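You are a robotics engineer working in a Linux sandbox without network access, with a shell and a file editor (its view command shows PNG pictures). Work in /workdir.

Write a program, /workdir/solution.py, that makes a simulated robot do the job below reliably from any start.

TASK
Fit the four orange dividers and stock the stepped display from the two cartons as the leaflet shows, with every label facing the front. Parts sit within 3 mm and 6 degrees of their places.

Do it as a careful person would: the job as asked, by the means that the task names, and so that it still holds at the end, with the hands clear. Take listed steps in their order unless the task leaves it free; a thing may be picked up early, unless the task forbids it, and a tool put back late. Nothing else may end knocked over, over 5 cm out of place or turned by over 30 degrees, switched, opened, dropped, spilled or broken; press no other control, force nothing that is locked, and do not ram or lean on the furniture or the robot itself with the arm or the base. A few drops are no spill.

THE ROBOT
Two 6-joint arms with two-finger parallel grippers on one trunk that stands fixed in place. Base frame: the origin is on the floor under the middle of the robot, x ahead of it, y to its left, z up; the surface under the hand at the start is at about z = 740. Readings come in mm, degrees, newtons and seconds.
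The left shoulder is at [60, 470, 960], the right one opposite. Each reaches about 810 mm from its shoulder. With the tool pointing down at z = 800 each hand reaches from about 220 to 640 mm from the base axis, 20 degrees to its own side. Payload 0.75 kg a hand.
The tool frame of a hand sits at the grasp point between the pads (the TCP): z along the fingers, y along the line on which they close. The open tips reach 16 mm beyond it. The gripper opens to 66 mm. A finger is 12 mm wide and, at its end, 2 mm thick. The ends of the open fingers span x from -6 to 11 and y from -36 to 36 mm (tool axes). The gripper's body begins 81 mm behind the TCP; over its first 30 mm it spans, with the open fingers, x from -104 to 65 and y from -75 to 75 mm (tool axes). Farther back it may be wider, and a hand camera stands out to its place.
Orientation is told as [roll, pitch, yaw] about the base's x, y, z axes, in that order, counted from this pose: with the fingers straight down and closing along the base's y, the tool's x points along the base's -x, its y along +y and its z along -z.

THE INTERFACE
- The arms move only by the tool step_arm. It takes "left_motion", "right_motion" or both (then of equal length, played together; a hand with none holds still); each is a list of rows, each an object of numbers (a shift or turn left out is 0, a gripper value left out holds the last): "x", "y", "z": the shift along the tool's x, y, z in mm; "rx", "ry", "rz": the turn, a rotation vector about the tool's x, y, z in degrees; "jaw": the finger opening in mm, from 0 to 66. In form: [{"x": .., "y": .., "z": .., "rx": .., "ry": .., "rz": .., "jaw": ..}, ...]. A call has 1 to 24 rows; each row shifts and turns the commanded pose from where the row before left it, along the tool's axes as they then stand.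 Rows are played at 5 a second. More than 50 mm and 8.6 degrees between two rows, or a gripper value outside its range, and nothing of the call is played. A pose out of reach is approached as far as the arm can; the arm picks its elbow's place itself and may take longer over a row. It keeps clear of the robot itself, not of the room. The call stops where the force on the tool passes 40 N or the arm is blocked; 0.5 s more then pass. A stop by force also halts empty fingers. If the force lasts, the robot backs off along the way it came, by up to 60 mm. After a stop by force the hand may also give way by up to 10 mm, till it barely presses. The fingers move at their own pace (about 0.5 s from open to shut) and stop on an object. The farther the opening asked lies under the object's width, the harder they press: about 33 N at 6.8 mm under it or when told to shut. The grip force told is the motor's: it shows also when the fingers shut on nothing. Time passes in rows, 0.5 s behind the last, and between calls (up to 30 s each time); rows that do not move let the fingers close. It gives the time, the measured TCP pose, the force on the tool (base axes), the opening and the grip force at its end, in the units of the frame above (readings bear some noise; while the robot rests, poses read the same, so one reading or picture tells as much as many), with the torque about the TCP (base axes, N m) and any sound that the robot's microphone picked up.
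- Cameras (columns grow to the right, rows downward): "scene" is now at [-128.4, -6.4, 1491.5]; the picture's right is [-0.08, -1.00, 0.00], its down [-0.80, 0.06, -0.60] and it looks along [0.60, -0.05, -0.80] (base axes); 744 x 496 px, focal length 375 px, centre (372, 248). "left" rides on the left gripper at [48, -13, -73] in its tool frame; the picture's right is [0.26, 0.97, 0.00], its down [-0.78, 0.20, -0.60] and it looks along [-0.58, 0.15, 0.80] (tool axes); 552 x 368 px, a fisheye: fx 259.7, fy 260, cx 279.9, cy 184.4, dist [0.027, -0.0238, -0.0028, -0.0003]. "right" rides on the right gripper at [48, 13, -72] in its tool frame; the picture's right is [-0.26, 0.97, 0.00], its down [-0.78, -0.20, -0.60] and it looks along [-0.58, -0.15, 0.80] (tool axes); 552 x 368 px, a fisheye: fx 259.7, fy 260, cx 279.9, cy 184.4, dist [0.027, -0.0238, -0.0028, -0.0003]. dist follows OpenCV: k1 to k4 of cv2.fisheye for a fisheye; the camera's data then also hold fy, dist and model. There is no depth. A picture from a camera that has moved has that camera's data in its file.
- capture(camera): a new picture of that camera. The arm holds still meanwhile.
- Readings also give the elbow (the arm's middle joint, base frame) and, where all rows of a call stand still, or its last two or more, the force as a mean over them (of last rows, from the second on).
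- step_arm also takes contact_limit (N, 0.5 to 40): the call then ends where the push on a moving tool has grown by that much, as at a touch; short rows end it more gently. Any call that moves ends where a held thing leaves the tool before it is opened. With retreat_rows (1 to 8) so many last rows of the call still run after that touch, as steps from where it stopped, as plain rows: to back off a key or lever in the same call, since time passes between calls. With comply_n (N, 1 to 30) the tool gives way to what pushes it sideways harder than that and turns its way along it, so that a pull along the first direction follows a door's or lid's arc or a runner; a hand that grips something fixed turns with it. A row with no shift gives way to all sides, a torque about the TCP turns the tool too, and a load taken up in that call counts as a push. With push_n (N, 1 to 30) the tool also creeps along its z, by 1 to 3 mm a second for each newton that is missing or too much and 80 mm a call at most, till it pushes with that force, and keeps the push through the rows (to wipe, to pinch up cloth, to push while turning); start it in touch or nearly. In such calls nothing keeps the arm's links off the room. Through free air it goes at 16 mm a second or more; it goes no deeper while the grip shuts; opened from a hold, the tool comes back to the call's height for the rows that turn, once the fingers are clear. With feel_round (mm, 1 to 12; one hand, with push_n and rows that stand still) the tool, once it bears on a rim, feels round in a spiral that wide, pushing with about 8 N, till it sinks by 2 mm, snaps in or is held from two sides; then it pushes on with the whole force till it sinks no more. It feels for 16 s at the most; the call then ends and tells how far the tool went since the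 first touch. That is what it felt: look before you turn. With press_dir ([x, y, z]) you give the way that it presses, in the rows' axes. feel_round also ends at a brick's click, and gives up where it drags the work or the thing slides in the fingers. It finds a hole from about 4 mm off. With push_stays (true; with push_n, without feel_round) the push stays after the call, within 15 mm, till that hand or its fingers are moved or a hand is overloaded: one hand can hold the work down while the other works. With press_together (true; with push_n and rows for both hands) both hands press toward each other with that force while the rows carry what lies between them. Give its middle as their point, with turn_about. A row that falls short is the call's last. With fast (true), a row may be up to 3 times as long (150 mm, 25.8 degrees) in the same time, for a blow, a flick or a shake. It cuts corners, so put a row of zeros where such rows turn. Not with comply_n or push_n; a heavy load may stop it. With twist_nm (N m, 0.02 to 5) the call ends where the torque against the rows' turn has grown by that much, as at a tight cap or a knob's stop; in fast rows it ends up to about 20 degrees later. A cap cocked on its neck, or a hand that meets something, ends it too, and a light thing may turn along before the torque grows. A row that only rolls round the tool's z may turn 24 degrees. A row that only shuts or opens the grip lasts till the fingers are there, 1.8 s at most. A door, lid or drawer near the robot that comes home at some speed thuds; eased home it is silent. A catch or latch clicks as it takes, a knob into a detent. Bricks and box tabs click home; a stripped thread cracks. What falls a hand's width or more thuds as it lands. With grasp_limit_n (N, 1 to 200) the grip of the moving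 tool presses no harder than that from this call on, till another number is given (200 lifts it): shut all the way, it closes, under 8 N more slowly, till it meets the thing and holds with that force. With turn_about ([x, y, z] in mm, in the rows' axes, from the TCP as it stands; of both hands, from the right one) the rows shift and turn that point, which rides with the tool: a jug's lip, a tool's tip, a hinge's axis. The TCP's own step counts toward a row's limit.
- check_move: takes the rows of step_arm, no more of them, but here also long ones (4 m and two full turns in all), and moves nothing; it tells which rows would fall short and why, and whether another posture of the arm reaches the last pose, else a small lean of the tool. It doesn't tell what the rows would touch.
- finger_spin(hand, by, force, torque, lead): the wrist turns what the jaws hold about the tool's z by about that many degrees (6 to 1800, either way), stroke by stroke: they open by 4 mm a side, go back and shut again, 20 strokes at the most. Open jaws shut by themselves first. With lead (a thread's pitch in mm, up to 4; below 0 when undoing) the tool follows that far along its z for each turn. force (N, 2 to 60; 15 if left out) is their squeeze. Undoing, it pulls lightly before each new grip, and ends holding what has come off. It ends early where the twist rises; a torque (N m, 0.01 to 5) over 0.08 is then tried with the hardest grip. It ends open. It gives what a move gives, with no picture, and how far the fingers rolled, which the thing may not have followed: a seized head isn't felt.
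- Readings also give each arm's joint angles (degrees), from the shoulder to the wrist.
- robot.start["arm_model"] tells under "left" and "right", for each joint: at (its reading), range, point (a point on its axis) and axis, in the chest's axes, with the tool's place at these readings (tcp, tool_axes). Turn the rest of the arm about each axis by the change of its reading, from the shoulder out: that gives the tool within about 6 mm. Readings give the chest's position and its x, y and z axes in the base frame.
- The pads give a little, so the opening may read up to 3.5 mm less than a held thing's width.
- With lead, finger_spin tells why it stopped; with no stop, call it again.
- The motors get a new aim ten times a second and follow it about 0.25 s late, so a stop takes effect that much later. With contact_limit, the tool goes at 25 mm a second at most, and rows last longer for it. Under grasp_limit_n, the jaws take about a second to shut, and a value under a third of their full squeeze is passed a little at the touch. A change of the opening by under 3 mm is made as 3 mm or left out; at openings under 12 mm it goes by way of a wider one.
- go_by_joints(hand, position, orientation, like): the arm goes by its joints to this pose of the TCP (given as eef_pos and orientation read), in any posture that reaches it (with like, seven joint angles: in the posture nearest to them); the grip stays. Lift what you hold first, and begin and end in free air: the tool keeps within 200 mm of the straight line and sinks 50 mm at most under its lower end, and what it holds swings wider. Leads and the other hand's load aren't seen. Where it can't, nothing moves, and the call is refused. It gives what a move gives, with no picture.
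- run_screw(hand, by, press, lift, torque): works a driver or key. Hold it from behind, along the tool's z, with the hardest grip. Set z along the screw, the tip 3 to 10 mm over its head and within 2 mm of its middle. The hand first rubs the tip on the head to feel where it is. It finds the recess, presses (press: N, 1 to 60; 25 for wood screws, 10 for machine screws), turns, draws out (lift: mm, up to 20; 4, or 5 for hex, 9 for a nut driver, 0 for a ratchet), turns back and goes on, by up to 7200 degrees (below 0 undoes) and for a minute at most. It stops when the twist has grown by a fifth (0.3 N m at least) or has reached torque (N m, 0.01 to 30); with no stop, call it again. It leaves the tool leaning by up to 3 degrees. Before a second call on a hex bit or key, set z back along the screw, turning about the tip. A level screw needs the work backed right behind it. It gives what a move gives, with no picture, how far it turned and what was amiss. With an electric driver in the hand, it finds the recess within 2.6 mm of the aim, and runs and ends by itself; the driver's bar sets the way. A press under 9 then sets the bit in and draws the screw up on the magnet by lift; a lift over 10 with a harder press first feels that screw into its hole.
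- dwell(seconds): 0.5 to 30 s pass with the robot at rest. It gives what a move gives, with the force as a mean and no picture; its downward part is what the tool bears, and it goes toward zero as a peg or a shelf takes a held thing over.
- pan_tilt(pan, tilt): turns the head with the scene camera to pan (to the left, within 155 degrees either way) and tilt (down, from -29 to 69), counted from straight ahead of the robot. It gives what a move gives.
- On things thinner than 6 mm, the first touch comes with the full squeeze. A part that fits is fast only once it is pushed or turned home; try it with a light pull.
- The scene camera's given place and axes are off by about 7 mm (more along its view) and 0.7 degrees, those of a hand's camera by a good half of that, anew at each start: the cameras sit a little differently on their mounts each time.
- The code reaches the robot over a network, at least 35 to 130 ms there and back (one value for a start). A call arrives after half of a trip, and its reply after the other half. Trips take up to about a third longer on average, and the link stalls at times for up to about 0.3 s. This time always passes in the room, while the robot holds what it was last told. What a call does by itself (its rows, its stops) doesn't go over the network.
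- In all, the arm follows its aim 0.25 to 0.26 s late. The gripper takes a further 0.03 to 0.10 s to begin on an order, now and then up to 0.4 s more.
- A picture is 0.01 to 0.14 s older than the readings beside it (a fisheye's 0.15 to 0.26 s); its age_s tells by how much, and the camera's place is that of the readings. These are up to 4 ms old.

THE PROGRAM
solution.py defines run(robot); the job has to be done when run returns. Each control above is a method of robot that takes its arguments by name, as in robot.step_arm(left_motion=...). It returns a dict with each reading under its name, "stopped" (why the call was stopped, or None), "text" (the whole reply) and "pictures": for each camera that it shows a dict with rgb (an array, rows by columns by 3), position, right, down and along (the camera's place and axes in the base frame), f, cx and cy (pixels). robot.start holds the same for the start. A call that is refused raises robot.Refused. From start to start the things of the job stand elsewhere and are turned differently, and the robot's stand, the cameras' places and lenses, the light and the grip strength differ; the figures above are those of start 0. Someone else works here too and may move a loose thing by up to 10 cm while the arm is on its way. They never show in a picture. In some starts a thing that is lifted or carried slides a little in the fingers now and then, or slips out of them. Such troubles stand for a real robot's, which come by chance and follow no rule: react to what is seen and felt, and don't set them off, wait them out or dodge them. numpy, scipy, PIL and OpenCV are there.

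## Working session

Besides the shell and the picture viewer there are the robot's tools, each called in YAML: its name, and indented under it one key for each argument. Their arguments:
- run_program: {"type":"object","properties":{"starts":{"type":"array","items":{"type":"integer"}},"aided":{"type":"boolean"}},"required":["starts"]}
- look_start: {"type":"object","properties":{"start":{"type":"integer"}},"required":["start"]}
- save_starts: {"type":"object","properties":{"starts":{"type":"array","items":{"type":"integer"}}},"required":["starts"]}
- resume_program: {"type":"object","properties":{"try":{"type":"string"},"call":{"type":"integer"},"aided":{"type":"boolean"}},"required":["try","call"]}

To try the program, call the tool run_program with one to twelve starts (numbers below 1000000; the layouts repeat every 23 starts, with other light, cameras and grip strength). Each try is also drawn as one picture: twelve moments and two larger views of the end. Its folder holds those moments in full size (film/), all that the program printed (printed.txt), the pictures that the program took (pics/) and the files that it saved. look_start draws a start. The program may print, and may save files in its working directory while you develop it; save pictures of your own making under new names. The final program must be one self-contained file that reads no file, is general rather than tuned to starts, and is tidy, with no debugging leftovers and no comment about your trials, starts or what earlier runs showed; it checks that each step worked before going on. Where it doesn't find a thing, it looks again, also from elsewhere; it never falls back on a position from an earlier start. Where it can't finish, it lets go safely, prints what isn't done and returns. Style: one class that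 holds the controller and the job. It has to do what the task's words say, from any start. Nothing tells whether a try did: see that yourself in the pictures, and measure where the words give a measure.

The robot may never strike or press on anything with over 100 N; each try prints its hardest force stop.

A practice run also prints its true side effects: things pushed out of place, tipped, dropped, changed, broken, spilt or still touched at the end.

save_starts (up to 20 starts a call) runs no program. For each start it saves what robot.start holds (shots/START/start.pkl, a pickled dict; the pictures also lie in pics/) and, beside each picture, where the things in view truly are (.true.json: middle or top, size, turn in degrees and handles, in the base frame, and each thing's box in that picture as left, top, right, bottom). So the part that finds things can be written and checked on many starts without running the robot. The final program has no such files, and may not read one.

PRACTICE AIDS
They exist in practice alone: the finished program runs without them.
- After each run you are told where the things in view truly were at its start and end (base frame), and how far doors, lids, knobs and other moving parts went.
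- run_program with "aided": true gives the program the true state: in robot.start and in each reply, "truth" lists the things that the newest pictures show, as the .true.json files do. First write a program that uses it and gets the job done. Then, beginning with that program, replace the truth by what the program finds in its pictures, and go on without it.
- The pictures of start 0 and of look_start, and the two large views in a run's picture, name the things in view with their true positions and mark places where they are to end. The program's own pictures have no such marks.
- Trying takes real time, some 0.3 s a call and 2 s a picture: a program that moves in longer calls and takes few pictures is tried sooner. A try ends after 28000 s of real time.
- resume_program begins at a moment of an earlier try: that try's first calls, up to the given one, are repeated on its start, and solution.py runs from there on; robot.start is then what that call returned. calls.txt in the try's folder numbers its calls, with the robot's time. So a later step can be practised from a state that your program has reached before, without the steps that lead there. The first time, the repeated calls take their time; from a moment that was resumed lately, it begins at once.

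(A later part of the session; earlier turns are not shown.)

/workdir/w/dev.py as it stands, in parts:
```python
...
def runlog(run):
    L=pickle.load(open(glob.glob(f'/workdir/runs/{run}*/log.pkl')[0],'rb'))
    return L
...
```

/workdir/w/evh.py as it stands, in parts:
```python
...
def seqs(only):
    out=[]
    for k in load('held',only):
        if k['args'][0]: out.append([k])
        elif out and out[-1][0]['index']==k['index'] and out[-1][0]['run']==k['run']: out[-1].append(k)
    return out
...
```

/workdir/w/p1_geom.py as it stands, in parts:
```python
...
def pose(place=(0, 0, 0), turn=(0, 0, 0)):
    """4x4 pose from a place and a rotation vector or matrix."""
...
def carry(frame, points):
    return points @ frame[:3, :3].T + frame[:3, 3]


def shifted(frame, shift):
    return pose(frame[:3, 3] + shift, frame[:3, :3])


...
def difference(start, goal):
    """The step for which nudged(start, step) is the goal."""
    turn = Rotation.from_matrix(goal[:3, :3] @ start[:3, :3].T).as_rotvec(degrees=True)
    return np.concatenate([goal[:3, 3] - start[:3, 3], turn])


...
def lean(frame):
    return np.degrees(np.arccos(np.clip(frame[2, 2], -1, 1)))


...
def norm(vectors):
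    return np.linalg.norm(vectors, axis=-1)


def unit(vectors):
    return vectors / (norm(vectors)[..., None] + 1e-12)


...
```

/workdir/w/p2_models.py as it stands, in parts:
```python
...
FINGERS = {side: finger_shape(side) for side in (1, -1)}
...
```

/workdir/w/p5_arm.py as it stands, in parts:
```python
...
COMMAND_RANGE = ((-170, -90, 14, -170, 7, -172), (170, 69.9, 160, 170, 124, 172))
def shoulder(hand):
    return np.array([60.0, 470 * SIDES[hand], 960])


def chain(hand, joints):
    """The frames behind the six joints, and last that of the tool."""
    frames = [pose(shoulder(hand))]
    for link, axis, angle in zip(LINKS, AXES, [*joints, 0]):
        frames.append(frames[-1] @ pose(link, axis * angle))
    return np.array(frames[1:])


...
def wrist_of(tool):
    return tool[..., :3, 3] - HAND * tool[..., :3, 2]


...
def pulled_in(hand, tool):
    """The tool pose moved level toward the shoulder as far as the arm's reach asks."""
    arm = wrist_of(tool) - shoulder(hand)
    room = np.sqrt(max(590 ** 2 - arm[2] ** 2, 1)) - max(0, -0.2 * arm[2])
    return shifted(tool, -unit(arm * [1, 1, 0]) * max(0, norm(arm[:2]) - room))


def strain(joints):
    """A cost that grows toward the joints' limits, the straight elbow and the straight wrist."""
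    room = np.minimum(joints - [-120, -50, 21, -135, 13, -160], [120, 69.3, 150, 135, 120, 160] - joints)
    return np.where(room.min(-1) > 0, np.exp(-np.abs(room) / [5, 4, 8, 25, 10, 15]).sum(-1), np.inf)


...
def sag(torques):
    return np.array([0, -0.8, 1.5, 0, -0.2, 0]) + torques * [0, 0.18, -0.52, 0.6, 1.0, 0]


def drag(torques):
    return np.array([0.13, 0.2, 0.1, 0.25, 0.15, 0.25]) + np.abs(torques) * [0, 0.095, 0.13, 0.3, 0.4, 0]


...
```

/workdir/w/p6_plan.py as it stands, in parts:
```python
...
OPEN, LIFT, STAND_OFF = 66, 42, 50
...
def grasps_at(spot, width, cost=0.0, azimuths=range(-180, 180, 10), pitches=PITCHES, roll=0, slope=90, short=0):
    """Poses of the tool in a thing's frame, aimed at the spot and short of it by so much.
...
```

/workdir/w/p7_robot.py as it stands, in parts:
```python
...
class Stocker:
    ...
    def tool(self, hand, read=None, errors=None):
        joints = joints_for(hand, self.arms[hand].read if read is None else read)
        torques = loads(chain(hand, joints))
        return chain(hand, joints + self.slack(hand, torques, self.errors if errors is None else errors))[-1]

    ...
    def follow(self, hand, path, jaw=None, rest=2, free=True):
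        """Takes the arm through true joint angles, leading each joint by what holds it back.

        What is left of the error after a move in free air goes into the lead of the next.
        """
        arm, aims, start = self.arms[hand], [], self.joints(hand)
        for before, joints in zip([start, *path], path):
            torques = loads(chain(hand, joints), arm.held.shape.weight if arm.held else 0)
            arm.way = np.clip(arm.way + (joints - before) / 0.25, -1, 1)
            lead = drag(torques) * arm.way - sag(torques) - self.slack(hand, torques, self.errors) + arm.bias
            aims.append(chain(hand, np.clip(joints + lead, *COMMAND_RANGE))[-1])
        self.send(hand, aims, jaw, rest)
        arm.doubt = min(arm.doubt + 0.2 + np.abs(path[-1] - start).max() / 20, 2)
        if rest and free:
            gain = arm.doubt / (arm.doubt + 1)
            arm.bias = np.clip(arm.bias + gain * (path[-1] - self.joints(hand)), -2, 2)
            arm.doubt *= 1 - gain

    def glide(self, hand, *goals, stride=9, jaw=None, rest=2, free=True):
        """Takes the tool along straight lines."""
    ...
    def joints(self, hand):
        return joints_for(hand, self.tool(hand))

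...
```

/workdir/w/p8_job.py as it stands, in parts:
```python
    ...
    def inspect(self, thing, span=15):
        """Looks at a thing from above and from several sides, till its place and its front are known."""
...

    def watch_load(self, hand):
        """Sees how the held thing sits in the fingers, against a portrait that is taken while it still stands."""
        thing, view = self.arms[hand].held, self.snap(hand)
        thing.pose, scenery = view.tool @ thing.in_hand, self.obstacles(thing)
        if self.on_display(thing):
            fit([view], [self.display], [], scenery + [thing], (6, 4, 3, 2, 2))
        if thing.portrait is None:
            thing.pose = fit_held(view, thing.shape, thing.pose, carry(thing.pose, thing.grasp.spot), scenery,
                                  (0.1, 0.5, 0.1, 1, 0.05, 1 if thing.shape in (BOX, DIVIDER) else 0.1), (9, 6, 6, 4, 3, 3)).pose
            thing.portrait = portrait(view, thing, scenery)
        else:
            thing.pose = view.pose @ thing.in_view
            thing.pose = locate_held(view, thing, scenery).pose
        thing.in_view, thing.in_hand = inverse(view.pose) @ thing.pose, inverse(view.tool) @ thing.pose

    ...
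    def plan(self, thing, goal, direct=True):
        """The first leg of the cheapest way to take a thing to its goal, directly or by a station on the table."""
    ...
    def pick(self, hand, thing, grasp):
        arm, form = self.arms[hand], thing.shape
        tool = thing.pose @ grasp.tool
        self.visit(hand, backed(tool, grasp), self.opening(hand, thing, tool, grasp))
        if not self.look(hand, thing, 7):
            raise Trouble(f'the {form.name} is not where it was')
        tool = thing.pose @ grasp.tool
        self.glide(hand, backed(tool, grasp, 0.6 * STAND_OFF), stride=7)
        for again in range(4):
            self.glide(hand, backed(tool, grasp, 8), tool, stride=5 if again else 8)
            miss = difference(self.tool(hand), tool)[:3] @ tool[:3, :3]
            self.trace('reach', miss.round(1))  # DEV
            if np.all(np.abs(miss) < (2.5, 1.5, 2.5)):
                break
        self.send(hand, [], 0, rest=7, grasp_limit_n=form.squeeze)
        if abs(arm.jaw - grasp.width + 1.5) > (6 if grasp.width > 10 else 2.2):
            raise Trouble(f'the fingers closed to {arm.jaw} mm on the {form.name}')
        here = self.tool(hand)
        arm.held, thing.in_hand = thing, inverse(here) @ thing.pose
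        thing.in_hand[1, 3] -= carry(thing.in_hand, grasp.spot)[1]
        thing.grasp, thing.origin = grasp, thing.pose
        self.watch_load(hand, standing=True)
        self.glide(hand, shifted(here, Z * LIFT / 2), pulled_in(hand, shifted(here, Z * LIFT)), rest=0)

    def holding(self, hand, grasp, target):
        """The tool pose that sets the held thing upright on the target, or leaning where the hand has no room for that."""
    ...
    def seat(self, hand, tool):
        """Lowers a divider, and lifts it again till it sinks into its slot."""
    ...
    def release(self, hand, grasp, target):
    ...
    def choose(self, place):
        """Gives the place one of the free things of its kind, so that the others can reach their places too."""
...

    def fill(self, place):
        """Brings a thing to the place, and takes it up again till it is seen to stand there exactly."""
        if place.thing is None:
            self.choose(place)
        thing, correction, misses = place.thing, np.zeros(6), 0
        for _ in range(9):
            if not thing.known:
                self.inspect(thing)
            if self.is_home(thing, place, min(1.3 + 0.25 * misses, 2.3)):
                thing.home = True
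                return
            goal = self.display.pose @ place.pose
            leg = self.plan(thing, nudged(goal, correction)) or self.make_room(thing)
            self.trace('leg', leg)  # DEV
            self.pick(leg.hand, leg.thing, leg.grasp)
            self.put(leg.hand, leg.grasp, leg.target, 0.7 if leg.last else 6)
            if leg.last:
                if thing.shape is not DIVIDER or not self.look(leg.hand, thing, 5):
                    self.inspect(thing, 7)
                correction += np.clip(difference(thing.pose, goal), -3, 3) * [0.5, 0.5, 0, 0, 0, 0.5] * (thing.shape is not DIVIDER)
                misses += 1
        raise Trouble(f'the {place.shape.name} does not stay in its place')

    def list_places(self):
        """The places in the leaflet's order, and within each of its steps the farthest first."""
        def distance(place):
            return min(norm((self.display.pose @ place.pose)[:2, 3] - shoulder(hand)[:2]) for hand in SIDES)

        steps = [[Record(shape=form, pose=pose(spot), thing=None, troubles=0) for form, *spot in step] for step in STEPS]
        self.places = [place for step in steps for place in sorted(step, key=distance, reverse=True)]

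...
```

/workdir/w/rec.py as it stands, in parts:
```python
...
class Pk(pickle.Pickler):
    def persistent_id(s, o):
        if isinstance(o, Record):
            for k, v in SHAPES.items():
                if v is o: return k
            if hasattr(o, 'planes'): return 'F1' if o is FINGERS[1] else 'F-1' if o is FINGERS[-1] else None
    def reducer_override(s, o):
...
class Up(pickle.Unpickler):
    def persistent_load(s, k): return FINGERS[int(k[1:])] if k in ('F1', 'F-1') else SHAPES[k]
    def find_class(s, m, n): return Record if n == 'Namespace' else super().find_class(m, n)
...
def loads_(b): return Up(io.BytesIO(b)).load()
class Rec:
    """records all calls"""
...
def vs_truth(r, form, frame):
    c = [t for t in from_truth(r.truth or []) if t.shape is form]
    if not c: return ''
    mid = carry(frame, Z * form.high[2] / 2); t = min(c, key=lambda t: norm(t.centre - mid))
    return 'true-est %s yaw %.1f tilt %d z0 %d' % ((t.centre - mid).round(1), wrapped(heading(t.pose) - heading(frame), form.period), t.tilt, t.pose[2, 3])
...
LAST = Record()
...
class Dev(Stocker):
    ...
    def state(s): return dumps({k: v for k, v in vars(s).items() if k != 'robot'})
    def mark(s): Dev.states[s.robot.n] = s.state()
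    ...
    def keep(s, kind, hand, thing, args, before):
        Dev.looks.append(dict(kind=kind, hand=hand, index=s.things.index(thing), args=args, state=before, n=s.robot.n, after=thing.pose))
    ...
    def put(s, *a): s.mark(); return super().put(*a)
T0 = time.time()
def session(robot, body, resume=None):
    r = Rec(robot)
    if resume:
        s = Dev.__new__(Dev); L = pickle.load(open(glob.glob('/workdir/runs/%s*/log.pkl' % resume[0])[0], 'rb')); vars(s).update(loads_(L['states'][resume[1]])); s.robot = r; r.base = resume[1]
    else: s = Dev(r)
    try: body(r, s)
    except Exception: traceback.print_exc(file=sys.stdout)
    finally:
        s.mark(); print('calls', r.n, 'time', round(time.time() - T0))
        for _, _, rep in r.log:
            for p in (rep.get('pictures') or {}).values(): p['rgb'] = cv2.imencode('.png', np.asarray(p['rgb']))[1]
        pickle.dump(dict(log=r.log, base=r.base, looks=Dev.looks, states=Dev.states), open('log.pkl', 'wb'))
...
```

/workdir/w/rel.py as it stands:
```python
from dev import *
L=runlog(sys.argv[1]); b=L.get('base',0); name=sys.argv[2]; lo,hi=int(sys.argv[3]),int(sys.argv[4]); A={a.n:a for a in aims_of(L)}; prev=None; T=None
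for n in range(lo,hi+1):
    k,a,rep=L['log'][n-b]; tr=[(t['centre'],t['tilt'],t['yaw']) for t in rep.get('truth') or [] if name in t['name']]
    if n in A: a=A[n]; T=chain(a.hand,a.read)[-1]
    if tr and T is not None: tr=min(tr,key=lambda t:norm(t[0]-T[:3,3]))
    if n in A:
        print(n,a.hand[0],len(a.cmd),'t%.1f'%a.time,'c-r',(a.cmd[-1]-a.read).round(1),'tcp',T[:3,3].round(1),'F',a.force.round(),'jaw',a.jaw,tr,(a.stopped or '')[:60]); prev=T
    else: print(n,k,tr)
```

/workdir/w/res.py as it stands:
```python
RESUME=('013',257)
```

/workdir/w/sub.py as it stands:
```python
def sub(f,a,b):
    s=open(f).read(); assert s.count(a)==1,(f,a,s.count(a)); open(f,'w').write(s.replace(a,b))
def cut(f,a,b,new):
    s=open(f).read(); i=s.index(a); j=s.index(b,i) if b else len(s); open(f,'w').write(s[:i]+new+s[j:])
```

View /workdir/w/a.png

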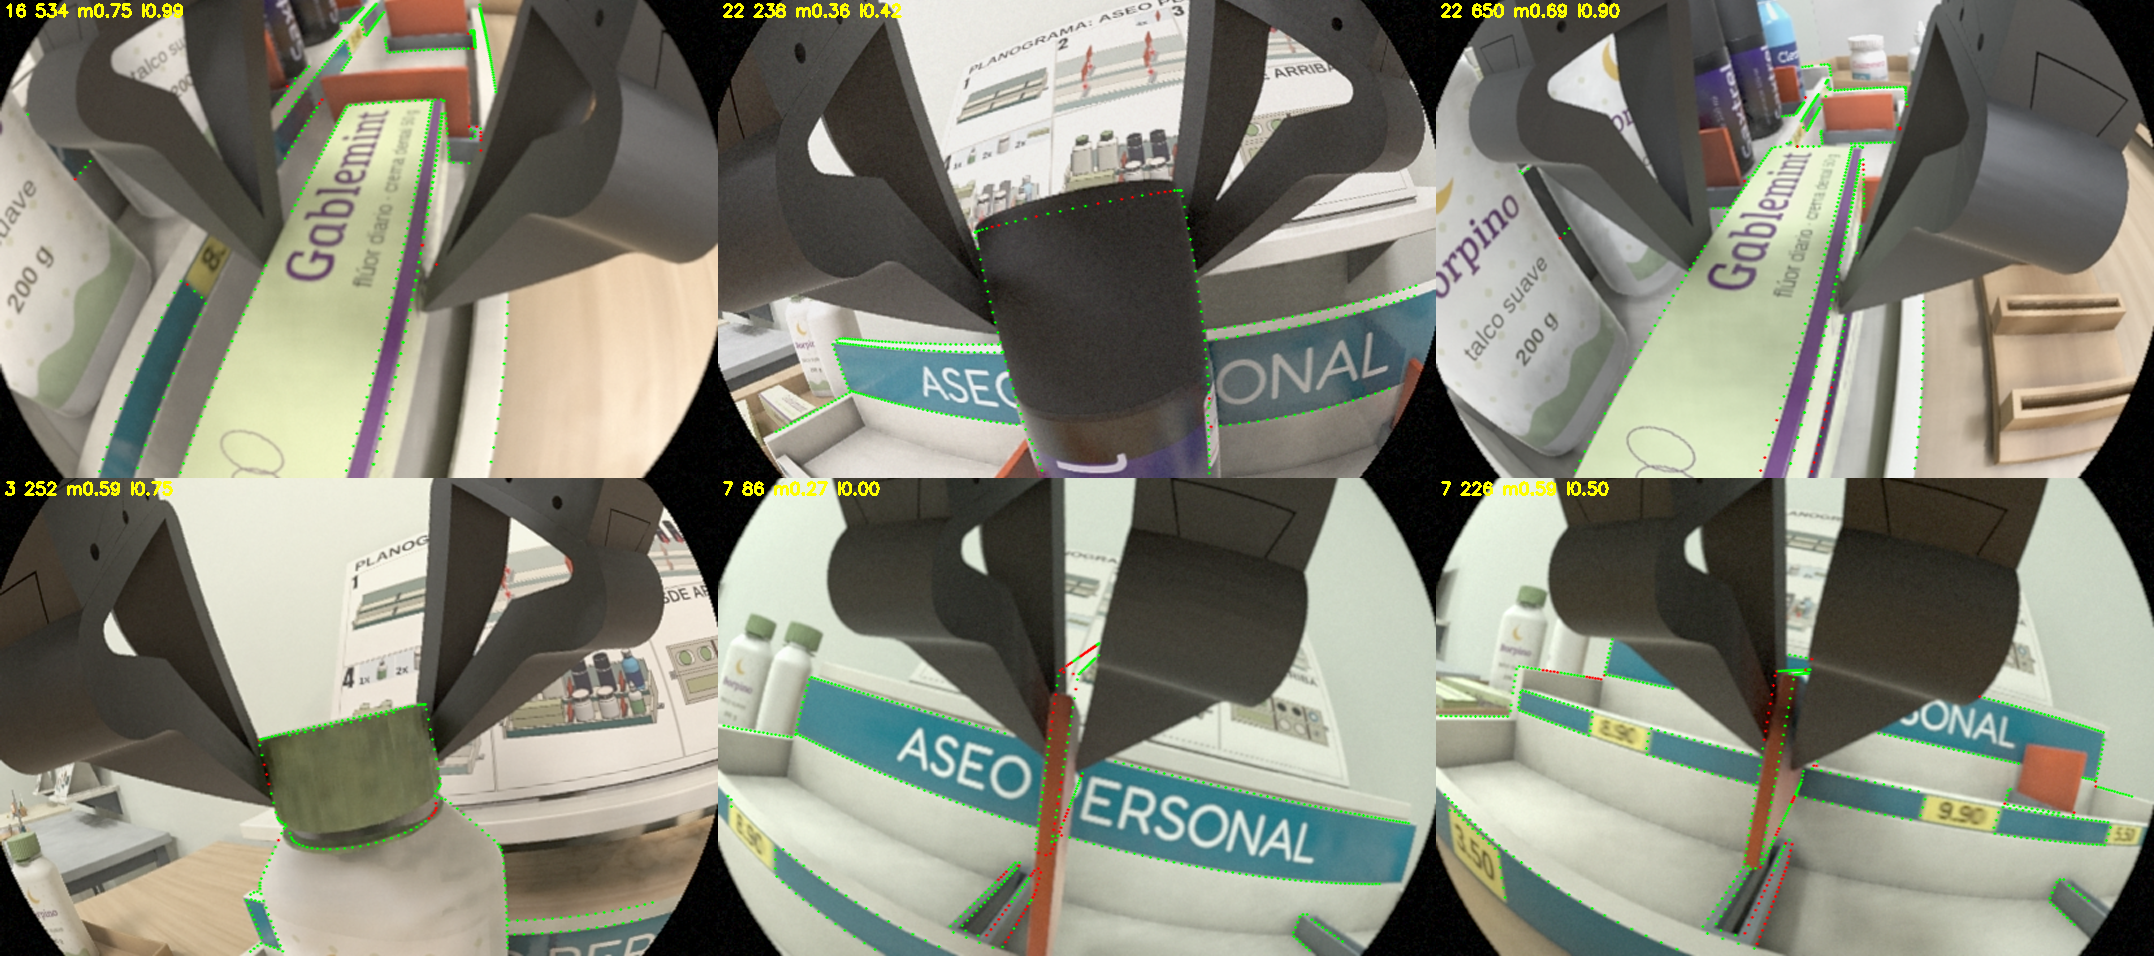

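```bash
cd /workdir/w; export OMP_NUM_THREADS=1 OPENBLAS_NUM_THREADS=1
python3 rel.py 017_start7 divider 72 92 | cut -c1-230
cat > t.py <<'E'
from evh import *
for q in seqs(['divider']):
    if q[0]['run'].endswith('start7') and any(k['n'] in (86,226) for k in q):
        for k in q:
            st=loads_(k['state']); t=st['things'][k['index']]; s=Stocker.__new__(Stocker); vars(s).update(st); T=s.tool(k['hand']); x=min([x for x in k['truth'] if x['name']=='shelf divider'],key=lambda x:norm(x['centre']-T[:3,3]))
            print(k['n'],T[:3,3],'pitch',180-lean(T),x['centre'],x['tilt'],x['foot_top_z'],t.grasp.spot,carry(t.pose,Z*24))
E
python3 t.py
```

```text
72 capture [([436.0, 34.0, 772.0], 0, -88.0), ([438.0, -16.0, 772.0], 0, -88.0), ([440.0, -66.0, 772.0], 0, -88.0), ([441.0, -116.0, 772.0], 0, -88.0), ([439.0, -41.0, 752.0], 0, -88.0)]
73 r 21 t190.3 c-r [ 0.5 -0.4 -0.2 -0.9  0.3  0.4] tcp [ 318.  -592.1 1043.9] F [ 4. -2.  2.] jaw 65.5 ([441.0, -116.0, 772.0], 0, -88.0) 
74 l 24 t196.0 c-r [ 0.   0.5 -0.5 -0.2 -0.1 -0.2] tcp [420.7  17.5 859.9] F [-3.  5.  1.] jaw 27.6 ([436.0, 34.0, 772.0], 0, -88.0) 
75 l 6 t197.8 c-r [-0.4  0.1  0.1 -0.1 -0.2 -0.2] tcp [378.  -32.3 839.7] F [-2.  7.  2.] jaw 27.6 ([438.0, -16.0, 772.0], 0, -88.0) 
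76 capture ([438.0, -16.0, 772.0], 0, -88.0)
77 l 6 t199.8 c-r [ 0.   0.3 -0.  -0.2 -0.2 -0.3] tcp [384.8 -27.7 816.9] F [-2.  5.  2.] jaw 27.6 ([438.0, -16.0, 772.0], 0, -88.0) 
78 l 8 t201.9 c-r [-0.   0.3 -0.  -0.1 -0.1 -0.5] tcp [400.7 -26.9 790. ] F [-2.  7.  3.] jaw 27.6 ([438.0, -16.0, 772.0], 0, -88.0) 
79 l 6 t203.7 c-r [-0.1  0.3 -0.1 -0.3 -0.1 -0.4] tcp [400.9 -25.  787.7] F [-2.  6.  3.] jaw 27.6 ([438.0, -16.0, 772.0], 0, -88.0) 
80 l 7 t205.9 c-r [-0.1  0.2  0.1 -0.2  0.  -0.3] tcp [401.1 -26.  787.6] F [-3.  5.  3.] jaw 3.0 ([438.0, -16.0, 772.0], 0, -88.0) 
81 capture ([438.0, -16.0, 772.0], 0, -88.0)
82 l 6 t207.8 c-r [-0.1 -1.4  0.5 -0.1  0.5  0.1] tcp [400.4 -24.2 829.5] F [ 3. -7. -4.] jaw 3.0 ([437.0, -15.0, 814.0], 1, -88.0) 
83 l 4 t209.4 c-r [-0.1 -1.6  0.4 -0.1  0.2 -0.3] tcp [399.2 -20.4 870.7] F [ 1. -2. -4.] jaw 3.0 ([429.0, -11.0, 834.0], 32, -87.0) 
84 l 13 t212.6 c-r [1.5 0.7 0.4 0.6 0.1 0.3] tcp [600.8   4.4 875.3] F [-4. -0.  5.] jaw 3.0 ([606.0, 10.0, 837.0], 77, -91.0) 
85 l 7 t214.6 c-r [ 1.9  0.8  1.6 -0.2  0.1  1. ] tcp [610.5  11.7 870.5] F [-4.  3. 10.] jaw 4.6 ([612.0, 15.0, 835.0], 86, -87.0) 
86 capture ([612.0, 15.0, 835.0], 87, -87.0)
87 l 8 t217.2 c-r [ 0.6  0.8  1.5 -0.   0.8  0.8] tcp [618.8  28.8 868.6] F [-1.  1.  9.] jaw 3.2 ([615.0, 34.0, 834.0], 95, -89.0) 
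88 l 7 t219.2 c-r [ 0.6  1.7  2.5 -0.2 -0.2 -0.2] tcp [619.   27.8 868.1] F [ 1. -2. 14.] jaw 3.2 ([615.0, 34.0, 834.0], 95, -89.0) 
89 l 10 t221.8 c-r [ 0.6  2.1  1.7 -0.5 -0.  -0.4] tcp [613.   26.4 867.9] F [-3.  2. 17.] jaw 3.0 ([609.0, 34.0, 834.0], 96, -90.0) 
90 l 9 t224.2 c-r [ 0.5  1.5  2.6 -0.5 -0.4 -0.8] tcp [613.7  25.8 867.4] F [ 0. -1. 16.] jaw 3.0 ([609.0, 33.0, 834.0], 97, -90.0) 
91 l 9 t226.6 c-r [ 0.5  1.7  2.3 -0.7 -0.2 -0.6] tcp [611.5  25.2 866.9] F [ 0. -1. 16.] jaw 3.0 ([606.0, 33.0, 835.0], 100, -90.0) 
92 l 9 t229.0 c-r [ 0.4  1.6  2.5 -0.5 -0.3 -0.8] tcp [611.2  25.2 866.5] F [ 2. -3. 16.] jaw 3.0 ([606.0, 33.0, 835.0], 100, -90.0) 
81 [406.1  -17.72 785.8 ] pitch 60.120760209900155 [438.0, -16.0, 772.0] 0 [748.0, 796.0] [-30.   0.  37.] [435.   -15.87 772.38]
86 [614.37  21.69 866.54] pitch 61.588641814223124 [612.0, 15.0, 835.0] 87 [799.0, 870.0] [-30.   0.  37.] [434.65 -16.73 772.11]
106 [412.01 -10.47 813.87] pitch 60.219325341997276 [405.0, -10.0, 788.0] 97 [752.0, 825.0] [-30.   0.  37.] [643.41  20.67 850.87]
123 [430.53 -17.14 798.66] pitch 60.58934218911186 [417.0, -17.0, 789.0] 133 [747.0, 830.0] [-30.   0.  37.] [420.27  -9.45 790.5 ]
128 [439.48 -15.31 792.09] pitch 52.13378131328754 [425.0, -16.0, 787.0] 146 [747.0, 826.0] [-30.   0.  37.] [432.45 -16.72 777.86]
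133 [449.16 -15.27 792.13] pitch 27.35366103740509 [433.0, -17.0, 794.0] 172 [766.0, 823.0] [-30.   0.  37.] [438.42 -14.45 763.02]
138 [432.82 -15.41 783.39] pitch 39.70667980087157 [417.0, -17.0, 782.0] 159 [747.0, 816.0] [-30.   0.  37.] [443.24 -15.59 786.52]
222 [417.41  22.11 786.23] pitch 53.29899411206125 [439.0, 23.0, 772.0] 0 [748.0, 796.0] [-18.   0.  37.] [433.94  23.84 772.15]
226 [542.4   31.86 821.21] pitch 52.89741400769587 [564.0, 30.0, 807.0] 1 [782.0, 831.0] [-18.   0.  37.] [433.97  22.93 772.05]
248 [416.85  22.1  814.03] pitch 53.01987343029535 [437.0, 23.0, 801.0] 0 [777.0, 826.0] [-18.   0.  37.] [559.27  31.63 807.23]
253 [419.59  22.41 784.89] pitch 53.04993258930368 [440.0, 23.0, 772.0] 0 [748.0, 796.0] [-18.   0.  37.] [433.4   23.23 800.65]
```

```bash
cd /workdir/w; export OMP_NUM_THREADS=1 OPENBLAS_NUM_THREADS=1; (python3 dry.py "range(12)" > o.txt & python3 dry.py "range(12,23)" > o1.txt; wait); cat o.txt o1.txt | sed 's/too:/b:/g; s/div:/d:/g; s/tal:/t:/g; s/can:/c:/g; s/tub:/u:/g' | cut -c1-330
```

```text
0 [513.   2.] 17 d:l53/-30(3.4) d:r53/-18(2.5) d:l53/-18(2.1) d:r45/0(2.7) c:r24/116>(3.2) c:r53/116(1.5) t:l45/161(0.7) c:r45/116(0.9) t:l35/161(0.3) gel:r35/78(0.5) b:l14/36(2.3) b:l14/36(2.9) u:r35/84(0.5) u:r24/85(0.2) glu:r24/96(0.2) 8s
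1 [513.  -0.] 17 d:l60/-30(3.4) d:r60/-18(2.3) d:l53/-18(2.1) d:r45/0(2.4) gel:r24/133>(2.2) u:r24/85>(2.1) c:r53/88>(6.8) c:r53/116(1.8) t:l45/161(1.1) c:r45/116(1.1) t:l35/161(0.3) gel:r35/78(0.4) b:l14/36(2.4) b:l18/36(3.3) u:r35/84(0.4) u:r24/85(0.2) glu:r24/96(0.1) 9s
2 [566. -53.] 17 DIV-FAIL d:r60/-18(2.4) d:r45/-30(4.9) d:r45/0(2.6) t:l72/158(2.9) c:r24/116>(3.7) c:r60/116(2.0) t:l53/160(1.0) c:r24/116>(2.5) c:r45/88(0.8) gel:r35/78(0.5) b:l24/28>(4.9) b:l28/36(3.0) b:l12/28>(4.2) b:l28/36(1.7) u:r35/84(0.5) u:r24/85(0.2) glu:r24/96(0.2) 7s
3 [509. -84.] 17 d:r53/-18(3.3) d:r45/0(3.3) d:r35/0(3.7) d:r0/0(2.8) t:l60/160(1.6) t:l45/161(0.6) c:r35/116(2.1) c:r24/116(0.4) gel:r24/133(0.3) b:l18/36(3.5) b:l0/28>(3.2) b:l28/36(0.9) u:r24/85(0.2) u:r24/85(0.2) glu:r24/96(0.2) 6s
4 [514. -48.] 17 DIV-FAIL d:r45/0(2.4) d:r60/-18(2.2) d:r45/0(2.7) t:l53/160(1.1) c:r24/116>(2.5) c:r45/88(0.8) t:l53/160(1.4) c:r35/88(0.4) gel:r24/133(0.4) b:l18/36(2.7) b:l18/36(2.7) u:r24/85(0.2) u:r24/85(0.2) glu:r24/96(0.2) 8s
5 [513.  -2.] 17 d:l60/-30(3.4) d:r60/-18(2.1) d:l53/-18(2.6) d:r45/0(2.4) c:r35/88>(3.2) c:r53/116(1.4) t:l45/161(0.7) c:r35/116>(3.3) c:r35/88(0.6) t:l35/161(0.3) gel:r45/132(1.0) b:l14/36(2.3) b:l14/36(2.9) u:r35/84(0.5) u:r24/85(0.2) glu:r24/96(0.1) 9s
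6 [513.  -0.] 17 d:l60/-30(3.7) d:r53/-18(2.2) d:l45/0(2.9) d:r53/-18(2.3) c:r24/116>(3.2) c:r53/116(1.4) t:l45/161(0.8) c:r53/116(1.2) t:l35/161(0.4) gel:r35/78(0.4) b:l14/36(2.1) b:l18/36(2.8) u:r35/84(0.5) u:r24/85(0.2) glu:r24/96(0.2) 8s
7 [514.  -1.] 17 d:l60/-30(3.1) d:r60/-18(2.3) d:l53/-18(2.2) d:r45/0(2.6) c:r24/116>(3.2) c:r53/116(1.5) t:l45/161(0.7) c:r35/88(0.7) t:l45/161(0.9) gel:r35/78(0.5) b:l14/36(2.1) b:l18/36(2.6) u:r35/84(0.5) u:r24/85(0.2) glu:r24/96(0.2) 8s
8 [512.   1.] 17 d:l60/-30(3.1) d:r60/-18(2.2) d:l53/-18(2.4) d:r45/0(2.5) c:r24/116>(3.2) c:r53/116(1.4) t:l45/161(0.8) c:r45/116(1.0) t:l35/161(0.4) gel:r35/78(0.4) b:l14/36(2.1) b:l18/36(2.9) u:r35/84(0.4) u:r24/85(0.2) glu:r24/96(0.2) 8s
9 [513.   1.] 17 d:l60/-30(3.0) d:r60/-18(2.1) d:l53/-18(2.3) d:r45/0(2.4) c:r24/116>(3.2) c:r53/116(1.5) t:l45/161(0.9) c:r35/88(0.7) b:l14/36>(4.4) TAL-FAIL gel:r35/78(0.5) b:l28/36(1.4) b:l24/28(1.3) u:r35/84(0.5) u:r24/85(0.2) glu:r24/96(0.2) 9s
10 [509.  -0.] 17 d:l60/-30(3.7) d:r60/-18(2.1) d:l53/-18(2.4) d:r53/-18(2.3) c:r24/116>(3.1) c:r53/116(1.4) t:l45/161(0.7) c:r35/88(0.5) t:l35/161(0.3) gel:r35/78(0.5) b:l14/36(2.2) b:l14/36(3.1) u:r35/84(0.5) u:r24/85(0.3) glu:r24/96(0.2) 8s
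11 [514.  51.] 17 d:r53/-18(2.7) d:l60/-18(2.0) d:r35/0(3.1) d:l53/-18(3.2) c:r35/88>(3.0) c:r53/88(1.1) c:r24/116>(3.0) c:l45/88(1.1) gel:r35/132(0.8) t:l35/161(0.4) t:l24/162(0.2) b:l14/36(2.1) b:l12/28>(3.1) b:l28/36(0.5) u:r24/85(0.3) u:r45/83(1.6) glu:r24/96(0.1) 8s
12 [511. -50.] 17 DIV-FAIL d:r60/-18(2.3) d:r53/-18(2.2) d:r45/0(2.6) t:l53/160(1.1) c:r24/116>(2.5) c:r45/88(0.7) t:l45/161(0.6) c:r35/88(0.3) gel:r24/133(0.3) b:l18/36(2.7) b:l12/28>(2.9) b:l28/36(0.5) u:r24/85(0.2) u:r24/85(0.2) glu:r24/96(0.2) 9s
13 [513.   0.] 17 d:l60/-30(3.4) d:r60/-18(2.1) d:l45/0(2.7) d:r53/-18(2.4) c:r24/116>(3.2) c:r53/116(1.4) t:l45/161(0.7) c:r53/116(1.6) t:l45/161(0.6) gel:r35/132(0.6) b:l14/36(2.0) b:l14/36(3.1) u:r35/84(0.5) u:r24/85(0.1) glu:r24/96(0.1) 7s
14 [511.  -0.] 17 d:l53/-30(4.5) d:r53/-18(2.2) d:l45/0(3.4) d:r35/-18(4.3) c:r24/116>(3.3) c:r53/116(1.5) t:l45/161(0.7) c:r53/116(1.7) t:l45/161(0.8) gel:r35/78(0.5) b:l14/36(2.0) b:l18/36(2.7) u:r35/84(0.4) u:r24/85(0.2) glu:r24/96(0.1) 6s
15 [513.   2.] 17 d:l60/-30(3.1) d:r53/-18(2.2) d:l45/0(2.8) d:r45/0(2.5) c:r24/116>(3.2) c:r53/116(1.5) t:l45/161(0.7) c:r35/88(0.8) gel:r35/78(0.5) t:l45/161(0.9) b:l14/36(2.1) b:l14/36(2.5) u:r35/84(0.4) u:r24/85(0.2) glu:r24/96(0.2) 7s
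16 [514. 100.] 17 d:r60/-30(4.2) d:l53/-18(2.2) d:r53/-18(3.1) d:l53/-18(2.4) c:r24/116>(3.1) c:l53/116(1.4) gel:r45/78(0.9) c:r24/116>(2.3) c:l35/88(0.6) t:l35/161(0.4) t:l35/161(0.5) b:l14/36(1.9) b:l18/36(2.7) u:r35/84(0.5) glu:r24/96(0.2) u:r24/85>(1.8) u:l24/85(0.1) 7s
17 [514.   0.] 17 d:l60/-30(3.0) d:r60/-18(2.1) d:l53/-18(2.3) d:r45/0(2.5) c:r24/116>(3.2) c:r53/116(1.5) t:l45/161(0.8) c:r24/116>(2.4) c:r45/88(0.7) t:l35/161(0.3) gel:r35/132(0.6) b:l14/36(2.4) b:l14/36(3.1) u:r35/84(0.5) u:r24/85(0.2) glu:r24/96(0.1) 8s
18 [517.  64.] 17 d:r53/-18(2.5) d:l45/-18(3.2) d:r45/0(3.3) d:l45/0(3.4) c:r24/116>(3.1) c:r53/116(1.4) c:r24/116>(2.7) c:l45/88(1.0) gel:r35/78(0.6) t:l35/161(0.4) t:l24/162(0.2) b:l14/36(2.3) b:l14/36(3.0) u:r35/84(0.5) u:r45/83(1.8) glu:r24/96(0.2) 7s
19 [512.  -0.] 17 d:l53/-30(3.5) d:r53/-18(2.2) d:l53/-18(2.1) d:r45/0(2.5) c:r24/116>(3.3) c:r53/116(1.6) t:l45/161(0.8) c:r35/88(0.8) t:l45/161(0.6) gel:r35/78(0.4) b:l14/36(2.0) b:l18/36(2.7) u:r35/84(0.4) u:r24/85(0.2) glu:r24/96(0.2) 7s
20 [523. -93.] 17 d:r53/-18(4.0) d:r35/0(3.8) d:r45/0(4.8) d:r0/0(2.8) t:l24/162>(3.0) t:r60/160(1.4) t:l45/161(0.8) c:r24/116>(2.3) c:r35/88(0.6) c:r35/116(0.7) gel:r24/133(0.4) b:l12/28>(4.1) b:l28/36(2.0) b:l12/28>(3.5) b:l28/36(1.1) u:r24/85(0.2) u:r24/85(0.2) glu:r24/96(0.2) 6s
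21 [513.  53.] 17 d:r53/-18(2.6) d:l60/-18(2.1) d:r53/-18(2.3) d:l60/-18(2.1) c:r24/116>(2.9) c:r53/88(1.1) c:r24/116>(2.7) c:l45/88(1.0) gel:r35/78(0.5) t:l45/161(0.8) t:l45/161(0.8) b:l14/36(2.1) b:l14/36(2.9) u:r24/85(0.3) u:r45/83(1.6) glu:r24/96(0.1) 9s
22 [513.   0.] 17 d:l60/-30(3.3) d:r60/-18(2.1) d:l35/-18(3.1) d:r53/-18(2.3) c:r24/116>(3.2) c:r53/116(1.5) t:l45/161(0.8) c:r35/88(0.7) t:l53/160(0.9) gel:r35/78(0.5) b:l14/36(2.3) b:l18/36(2.6) u:r35/84(0.5) u:r24/85(0.2) glu:r24/96(0.2) 8s
```

```bash
cd /workdir/w; export OMP_NUM_THREADS=1 OPENBLAS_NUM_THREADS=1
cat > t.py <<'E'
from sub import *
f='p5_arm.py'
sub(f,"def strain(joints):",'''def raised(hand, tool, height):
    """The tool pose higher up, and nearer to the shoulder where the arm would else have to stretch."""
    arm = wrist_of(tool) - shoulder(hand)
    room = np.sqrt(max(norm(arm), 590) ** 2 - (arm[2] + height) ** 2)
    return shifted(tool, Z * height - unit(arm * [1, 1, 0]) * max(0, norm(arm[:2]) - room))


def strain(joints):''')
sub(f,"np.array([0, -0.8, 1.5, 0, -0.2, 0]) + torques * [0, 0.18, -0.52, 0.6, 1.0, 0]","np.array([0, -0.8, -0.5, 0, -0.2, 0]) + torques * [0, 0.18, 0.18, 0.6, 1.0, 0]")
sub(f,"np.array([0.13, 0.2, 0.1, 0.25, 0.15, 0.25]) + np.abs(torques) * [0, 0.095, 0.13, 0.3, 0.4, 0]","np.array([0.13, 0.2, 0.4, 0.25, 0.15, 0.25]) + np.abs(torques) * [0, 0.095, 0, 0.3, 0.4, 0]")
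f='p7_robot.py'
sub(f,"""            arm.way = np.clip(arm.way + (joints - before) / 0.25, -1, 1)
""","""            was, arm.way = arm.way, np.clip(arm.way + (joints - before) / 0.25, -1, 1)
""")
sub(f,"""            aims.append(chain(hand, np.clip(joints + lead, *COMMAND_RANGE))[-1])
""","""            for aim in [before] * int(abs(arm.way[1] - was[1]) > 1.2) + [joints]:
                aims.append(chain(hand, np.clip(aim + lead, *COMMAND_RANGE))[-1])
""")
sub(f,"self.joints(hand)), -2, 2)","self.joints(hand)), -3.5, 3.5)")
f='p8_job.py'
sub(f,"""        thing.grasp, thing.origin = grasp, thing.pose
        self.watch_load(hand, standing=True)
        self.glide(hand, shifted(here, Z * LIFT / 2), pulled_in(hand, shifted(here, Z * LIFT)), rest=0)
""","""        thing.grasp, thing.origin, thing.portrait = grasp, thing.pose, None
        self.watch_load(hand)
""")
f='rec.py'
cut(f,"    def watch_load(","    def fill(","""    def watch_load(s, hand):
        thing = s.arms[hand].held; b = s.state(); old = thing.in_hand; standing = thing.portrait is None; out = super().watch_load(hand); s.keep('held', hand, thing, (standing,), b)
        print('   #%d held jaw %.1f %s moved %s lean %.1f' % (s.robot.n, s.arms[hand].jaw, 'first' if standing else 'm %.2f l %.2f' % (LAST.found.match, LAST.found.label), difference(old @ pose(thing.grasp.spot), thing.in_hand @ pose(thing.grasp.spot)).round(1), lean(thing.pose)), vs_truth(s.robot, thing.shape, thing.pose))
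        return out
""")
sub(f,"""            if hasattr(o, 'planes'): return 'F1' if o is FINGERS[1] else 'F-1' if o is FINGERS[-1] else None""","""            if hasattr(o, 'planes'): return 'F1' if o is FINGERS[1] else 'F-1' if o is FINGERS[-1] else 'none'""")
sub(f,"def persistent_load(s, k): return FINGERS","def persistent_load(s, k): return None if k == 'none' else FINGERS")
sub(f,"    r = Rec(robot)\n","    r = Rec(robot); out = sys.stdout; sys.stdout = open('trace.txt', 'w', buffering=1)\n")
sub(f,"        s.mark(); print('calls', r.n, 'time', round(time.time() - T0))\n","        s.mark(); print('calls', r.n, 'time', round(time.time() - T0)); sys.stdout = out; T = open('trace.txt').readlines()\n        print(''.join(l for l in T if SHOW or l[0] not in ' #')[-2500 - 9000 * SHOW:], 'legs', sum(' leg ' in l for l in T))\n")
sub(f,"T0 = time.time()\n","T0 = time.time(); SHOW = False\n")
E
python3 t.py; python3 - <<'E'
from dev import *
for r in ('017_start7','017_start22'): print(sorted(runlog(r)['states'])[:12])
E
cat > e10.py <<'E'
def body(r, s):
    s.list_places(); p = s.places[0]; s.choose(p); t = p.thing; s.inspect(t); leg = s.plan(t, s.display.pose @ p.pose); h = leg.hand; arm = s.arms[h]
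    for x, z in ((-26, 37), (-32, 37), (-36, 37), (-40, 37), (-43, 37)):
        g = grasps_at((x, 0, z), 4, 0, (0,), (57,), slope=30)[0]
        s.pick(h, t, g); here = s.tool(h); s.glide(h, raised(h, here, 42), rest=20); s.watch_load(h)
        s.glide(h, shifted(s.tool(h), Z * 60 + X * 30), shifted(here, Z * 42), stride=25, rest=10); s.watch_load(h)
        s.seat(h, s.holding(h, g, t.origin)); s.release(h, g, t.origin)
def run(robot): global SHOW; SHOW = True; session(robot, body, RESUME)
E
echo "RESUME=('017_start22',72)" > res.py; ./mk.sh rec.py e10.py res.py
```

```text
[4, 56, 70, 72, 82, 102, 142, 156, 159, 171, 186, 189]
[4, 56, 70, 72, 83, 97, 100, 109, 121, 124, 132, 144]
1771 ../solution.py
```

resume_program:
  try: "017_start22"
  call: 72
  aided: true

```text
start 22: the program ran to its end; ended at 348 s after 84 calls; force stops 0; side effects: none; picture: runs/019_start22/film.png
truly, at the start (base frame, mm): shelf divider middle [433.0, 136.0, 772.0], turned -90.0 degrees; shelf divider middle [433.0, 86.0, 772.0], turned -90.0 degrees; shelf divider middle [434.0, 36.0, 772.0], turned -90.0 degrees; shelf divider middle [434.0, -14.0, 772.0], turned -90.0 degrees; baby talc bottle middle [767.0, 436.0, 828.0], turned -60.0 degrees; baby talc bottle middle [758.0, 342.0, 828.0], turned -145.0 degrees; body spray can middle [641.0, -370.0, 808.0], turned -49.0 degrees; body spray can middle [611.0, -455.0, 808.0], turned -154.0 degrees; blue gel bottle middle [531.0, -427.0, 812.0], turned -39.0 degrees; mint toothpaste box middle [673.0, 400.0, 761.0], turned -91.0 degrees; mint toothpaste box middle [599.0, 406.0, 761.0], turned -100.0 degrees; cotton swab tub middle [561.0, -342.0, 787.0], turned -174.0 degrees; cotton swab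 tub middle [451.0, -398.0, 787.0], turned -69.0 degrees; school glue bottle middle [481.0, -313.0, 798.0], turned -164.0 degrees; divider rest middle [434.0, 61.0, 752.0], turned -90.0 degrees
truly, at the end (base frame, mm): shelf divider middle [435.0, 129.0, 772.0], turned -90.0 degrees; shelf divider middle [436.0, 79.0, 772.0], turned -90.0 degrees; shelf divider middle [435.0, 29.0, 772.0], turned -90.0 degrees; shelf divider middle [435.0, -21.0, 772.0], turned -90.0 degrees; baby talc bottle middle [767.0, 436.0, 828.0], turned -60.0 degrees; baby talc bottle middle [758.0, 342.0, 828.0], turned -145.0 degrees; body spray can middle [641.0, -370.0, 808.0], turned -49.0 degrees; body spray can middle [611.0, -455.0, 808.0], turned -154.0 degrees; blue gel bottle middle [531.0, -427.0, 812.0], turned -39.0 degrees; mint toothpaste box middle [673.0, 400.0, 761.0], turned -91.0 degrees; mint toothpaste box middle [599.0, 406.0, 761.0], turned -100.0 degrees; cotton swab tub middle [561.0, -342.0, 787.0], turned -174.0 degrees; cotton swab tub middle [451.0, -398.0, 787.0], turned -69.0 degrees; school glue bottle middle [481.0, -313.0, 798.0], turned -164.0 degrees; divider rest middle [435.0, 54.0, 752.0], turned -90.0 degrees; shallow carton middle [546.0, -384.0, 757.0], turned -109.0 degrees
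.8  1.9 -0.1] yaw -0.2 tilt 0 z0 790
   #87 held jaw 2.9 m 0.56 l 0.00 moved [-0.6  0.1  0.   0.1 -0.2 -0. ] lean 0.9 true-est [ 2.9  1.7 -1.1] yaw 0.0 tilt 0 z0 789
     hop [-0.8  1.2 -6. ] [-0.1  0.   0.1]
     seat [-1.5  2.1 -0.6]
   #94 look divider True m 0.62 l 0.00 true-est [2.6 1.7 0.8] yaw -0.3 tilt 0 z0 748 
     reach [-1.   0.9 -0.5]
   #98 held jaw 2.9 first moved [-0.  -0.2  0.   0.2 -0.  -0.3] lean 0.7 true-est [2.6 2.1 0.9] yaw -0.2 tilt 1 z0 748
   #101 held jaw 2.9 m 0.62 l 0.00 moved [ 0.1  0.   0.3  0.1 -1.7 -0.2] lean 1.7 true-est [ 2.4  2.2 -0.2] yaw -0.6 tilt 1 z0 791
   #103 held jaw 2.9 m 0.59 l 0.00 moved [-0.1  0.1  0.1  0.1 -0.2  0. ] lean 2.4 true-est [ 2.6  2.2 -0.2] yaw -0.1 tilt 2 z0 789
     hop [-0.3  0.6 -5.2] [ 0.1 -0.1 -0.1]
     seat [-1.2  2.1  0.1]
   #110 look divider True m 0.60 l 0.00 true-est [1.4 1.6 0.9] yaw -0.2 tilt 1 z0 748 
     reach [-1.4  0.3 -0.7]
   #114 held jaw 2.9 first moved [ 0.  -0.2  0.   0.2 -0.  -0.3] lean 0.1 true-est [2.4 1.6 1. ] yaw -0.2 tilt 1 z0 748
   #117 held jaw 2.9 m 0.51 l 0.00 moved [-0.3 -0.2  0.4 -0.2 -0.6  0. ] lean 0.7 true-est [1.2 1.3 0.9] yaw -0.8 tilt 1 z0 788
   #119 held jaw 2.9 m 0.50 l 0.00 moved [-0.3 -0.   0.  -0.1 -0.5  0.1] lean 1.6 true-est [0.6 2.  0.4] yaw -1.0 tilt 1 z0 789
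     hop [-0.1  0.4 -6.3] [ 0.2 -0.  -0.1]
     seat [-1.   1.6 -0.4]
   #126 look divider True m 0.62 l 0.00 true-est [0.4 1.4 1.4] yaw 0.2 tilt 1 z0 748 
     reach [ 0.1  1.1 -0.3]
   #130 held jaw 2.9 first moved [ 0.  -0.1  0.   0.4 -0.  -0.2] lean 0.4 true-est [0.4 2.1 1.4] yaw 0.5 tilt 0 z0 748
   #133 held jaw 2.9 m 0.47 l 0.00 moved [ 0.1 -0.1  0.2 -0.4  0.6  0.1] lean 1.0 true-est [0.7 1.9 2.7] yaw -0.1 tilt 0 z0 791
   #135 held jaw 2.9 m 0.46 l 0.00 moved [-0.1 -0.   0.1 -0.   0.2  0.1] lean 0.7 true-est [0.8 1.1 2. ] yaw -0.8 tilt 0 z0 790
     hop [-0.2  1.5 -6.3] [0.  0.2 0.2]
     seat [-0.6  2.   0.3]
   #142 look divider True m 0.61 l 0.00 true-est [0.6 1.9 1.1] yaw 0.6 tilt 0 z0 748 
     reach [ 0.2  1.1 -0.2]
   #146 held jaw 2.9 first moved [ 0.  -0.2  0.   0.3 -0.  -0.2] lean 0.7 true-est [1.7 1.8 1.1] yaw 0.7 tilt 0 z0 748
   #149 held jaw 2.9 m 0.37 l 0.00 moved [ 0.4  0.   0.1 -0.3  0.5 -0. ] lean 1.0 true-est [1.8 1.5 2.1] yaw 0.0 tilt 1 z0 789
   #151 held jaw 2.9 m 0.43 l 0.00 moved [ 0.5 -0.1  0.3 -0.3  0.5  0. ] lean 1.0 true-est [2.  2.  2.8] yaw -0.8 tilt 0 z0 789
     hop [ 1.7  1.3 -4.6] [-0.1  0.2  0.4]
     seat [0.7 2.3 1. ]
calls 156 time 253
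 legs 0
```

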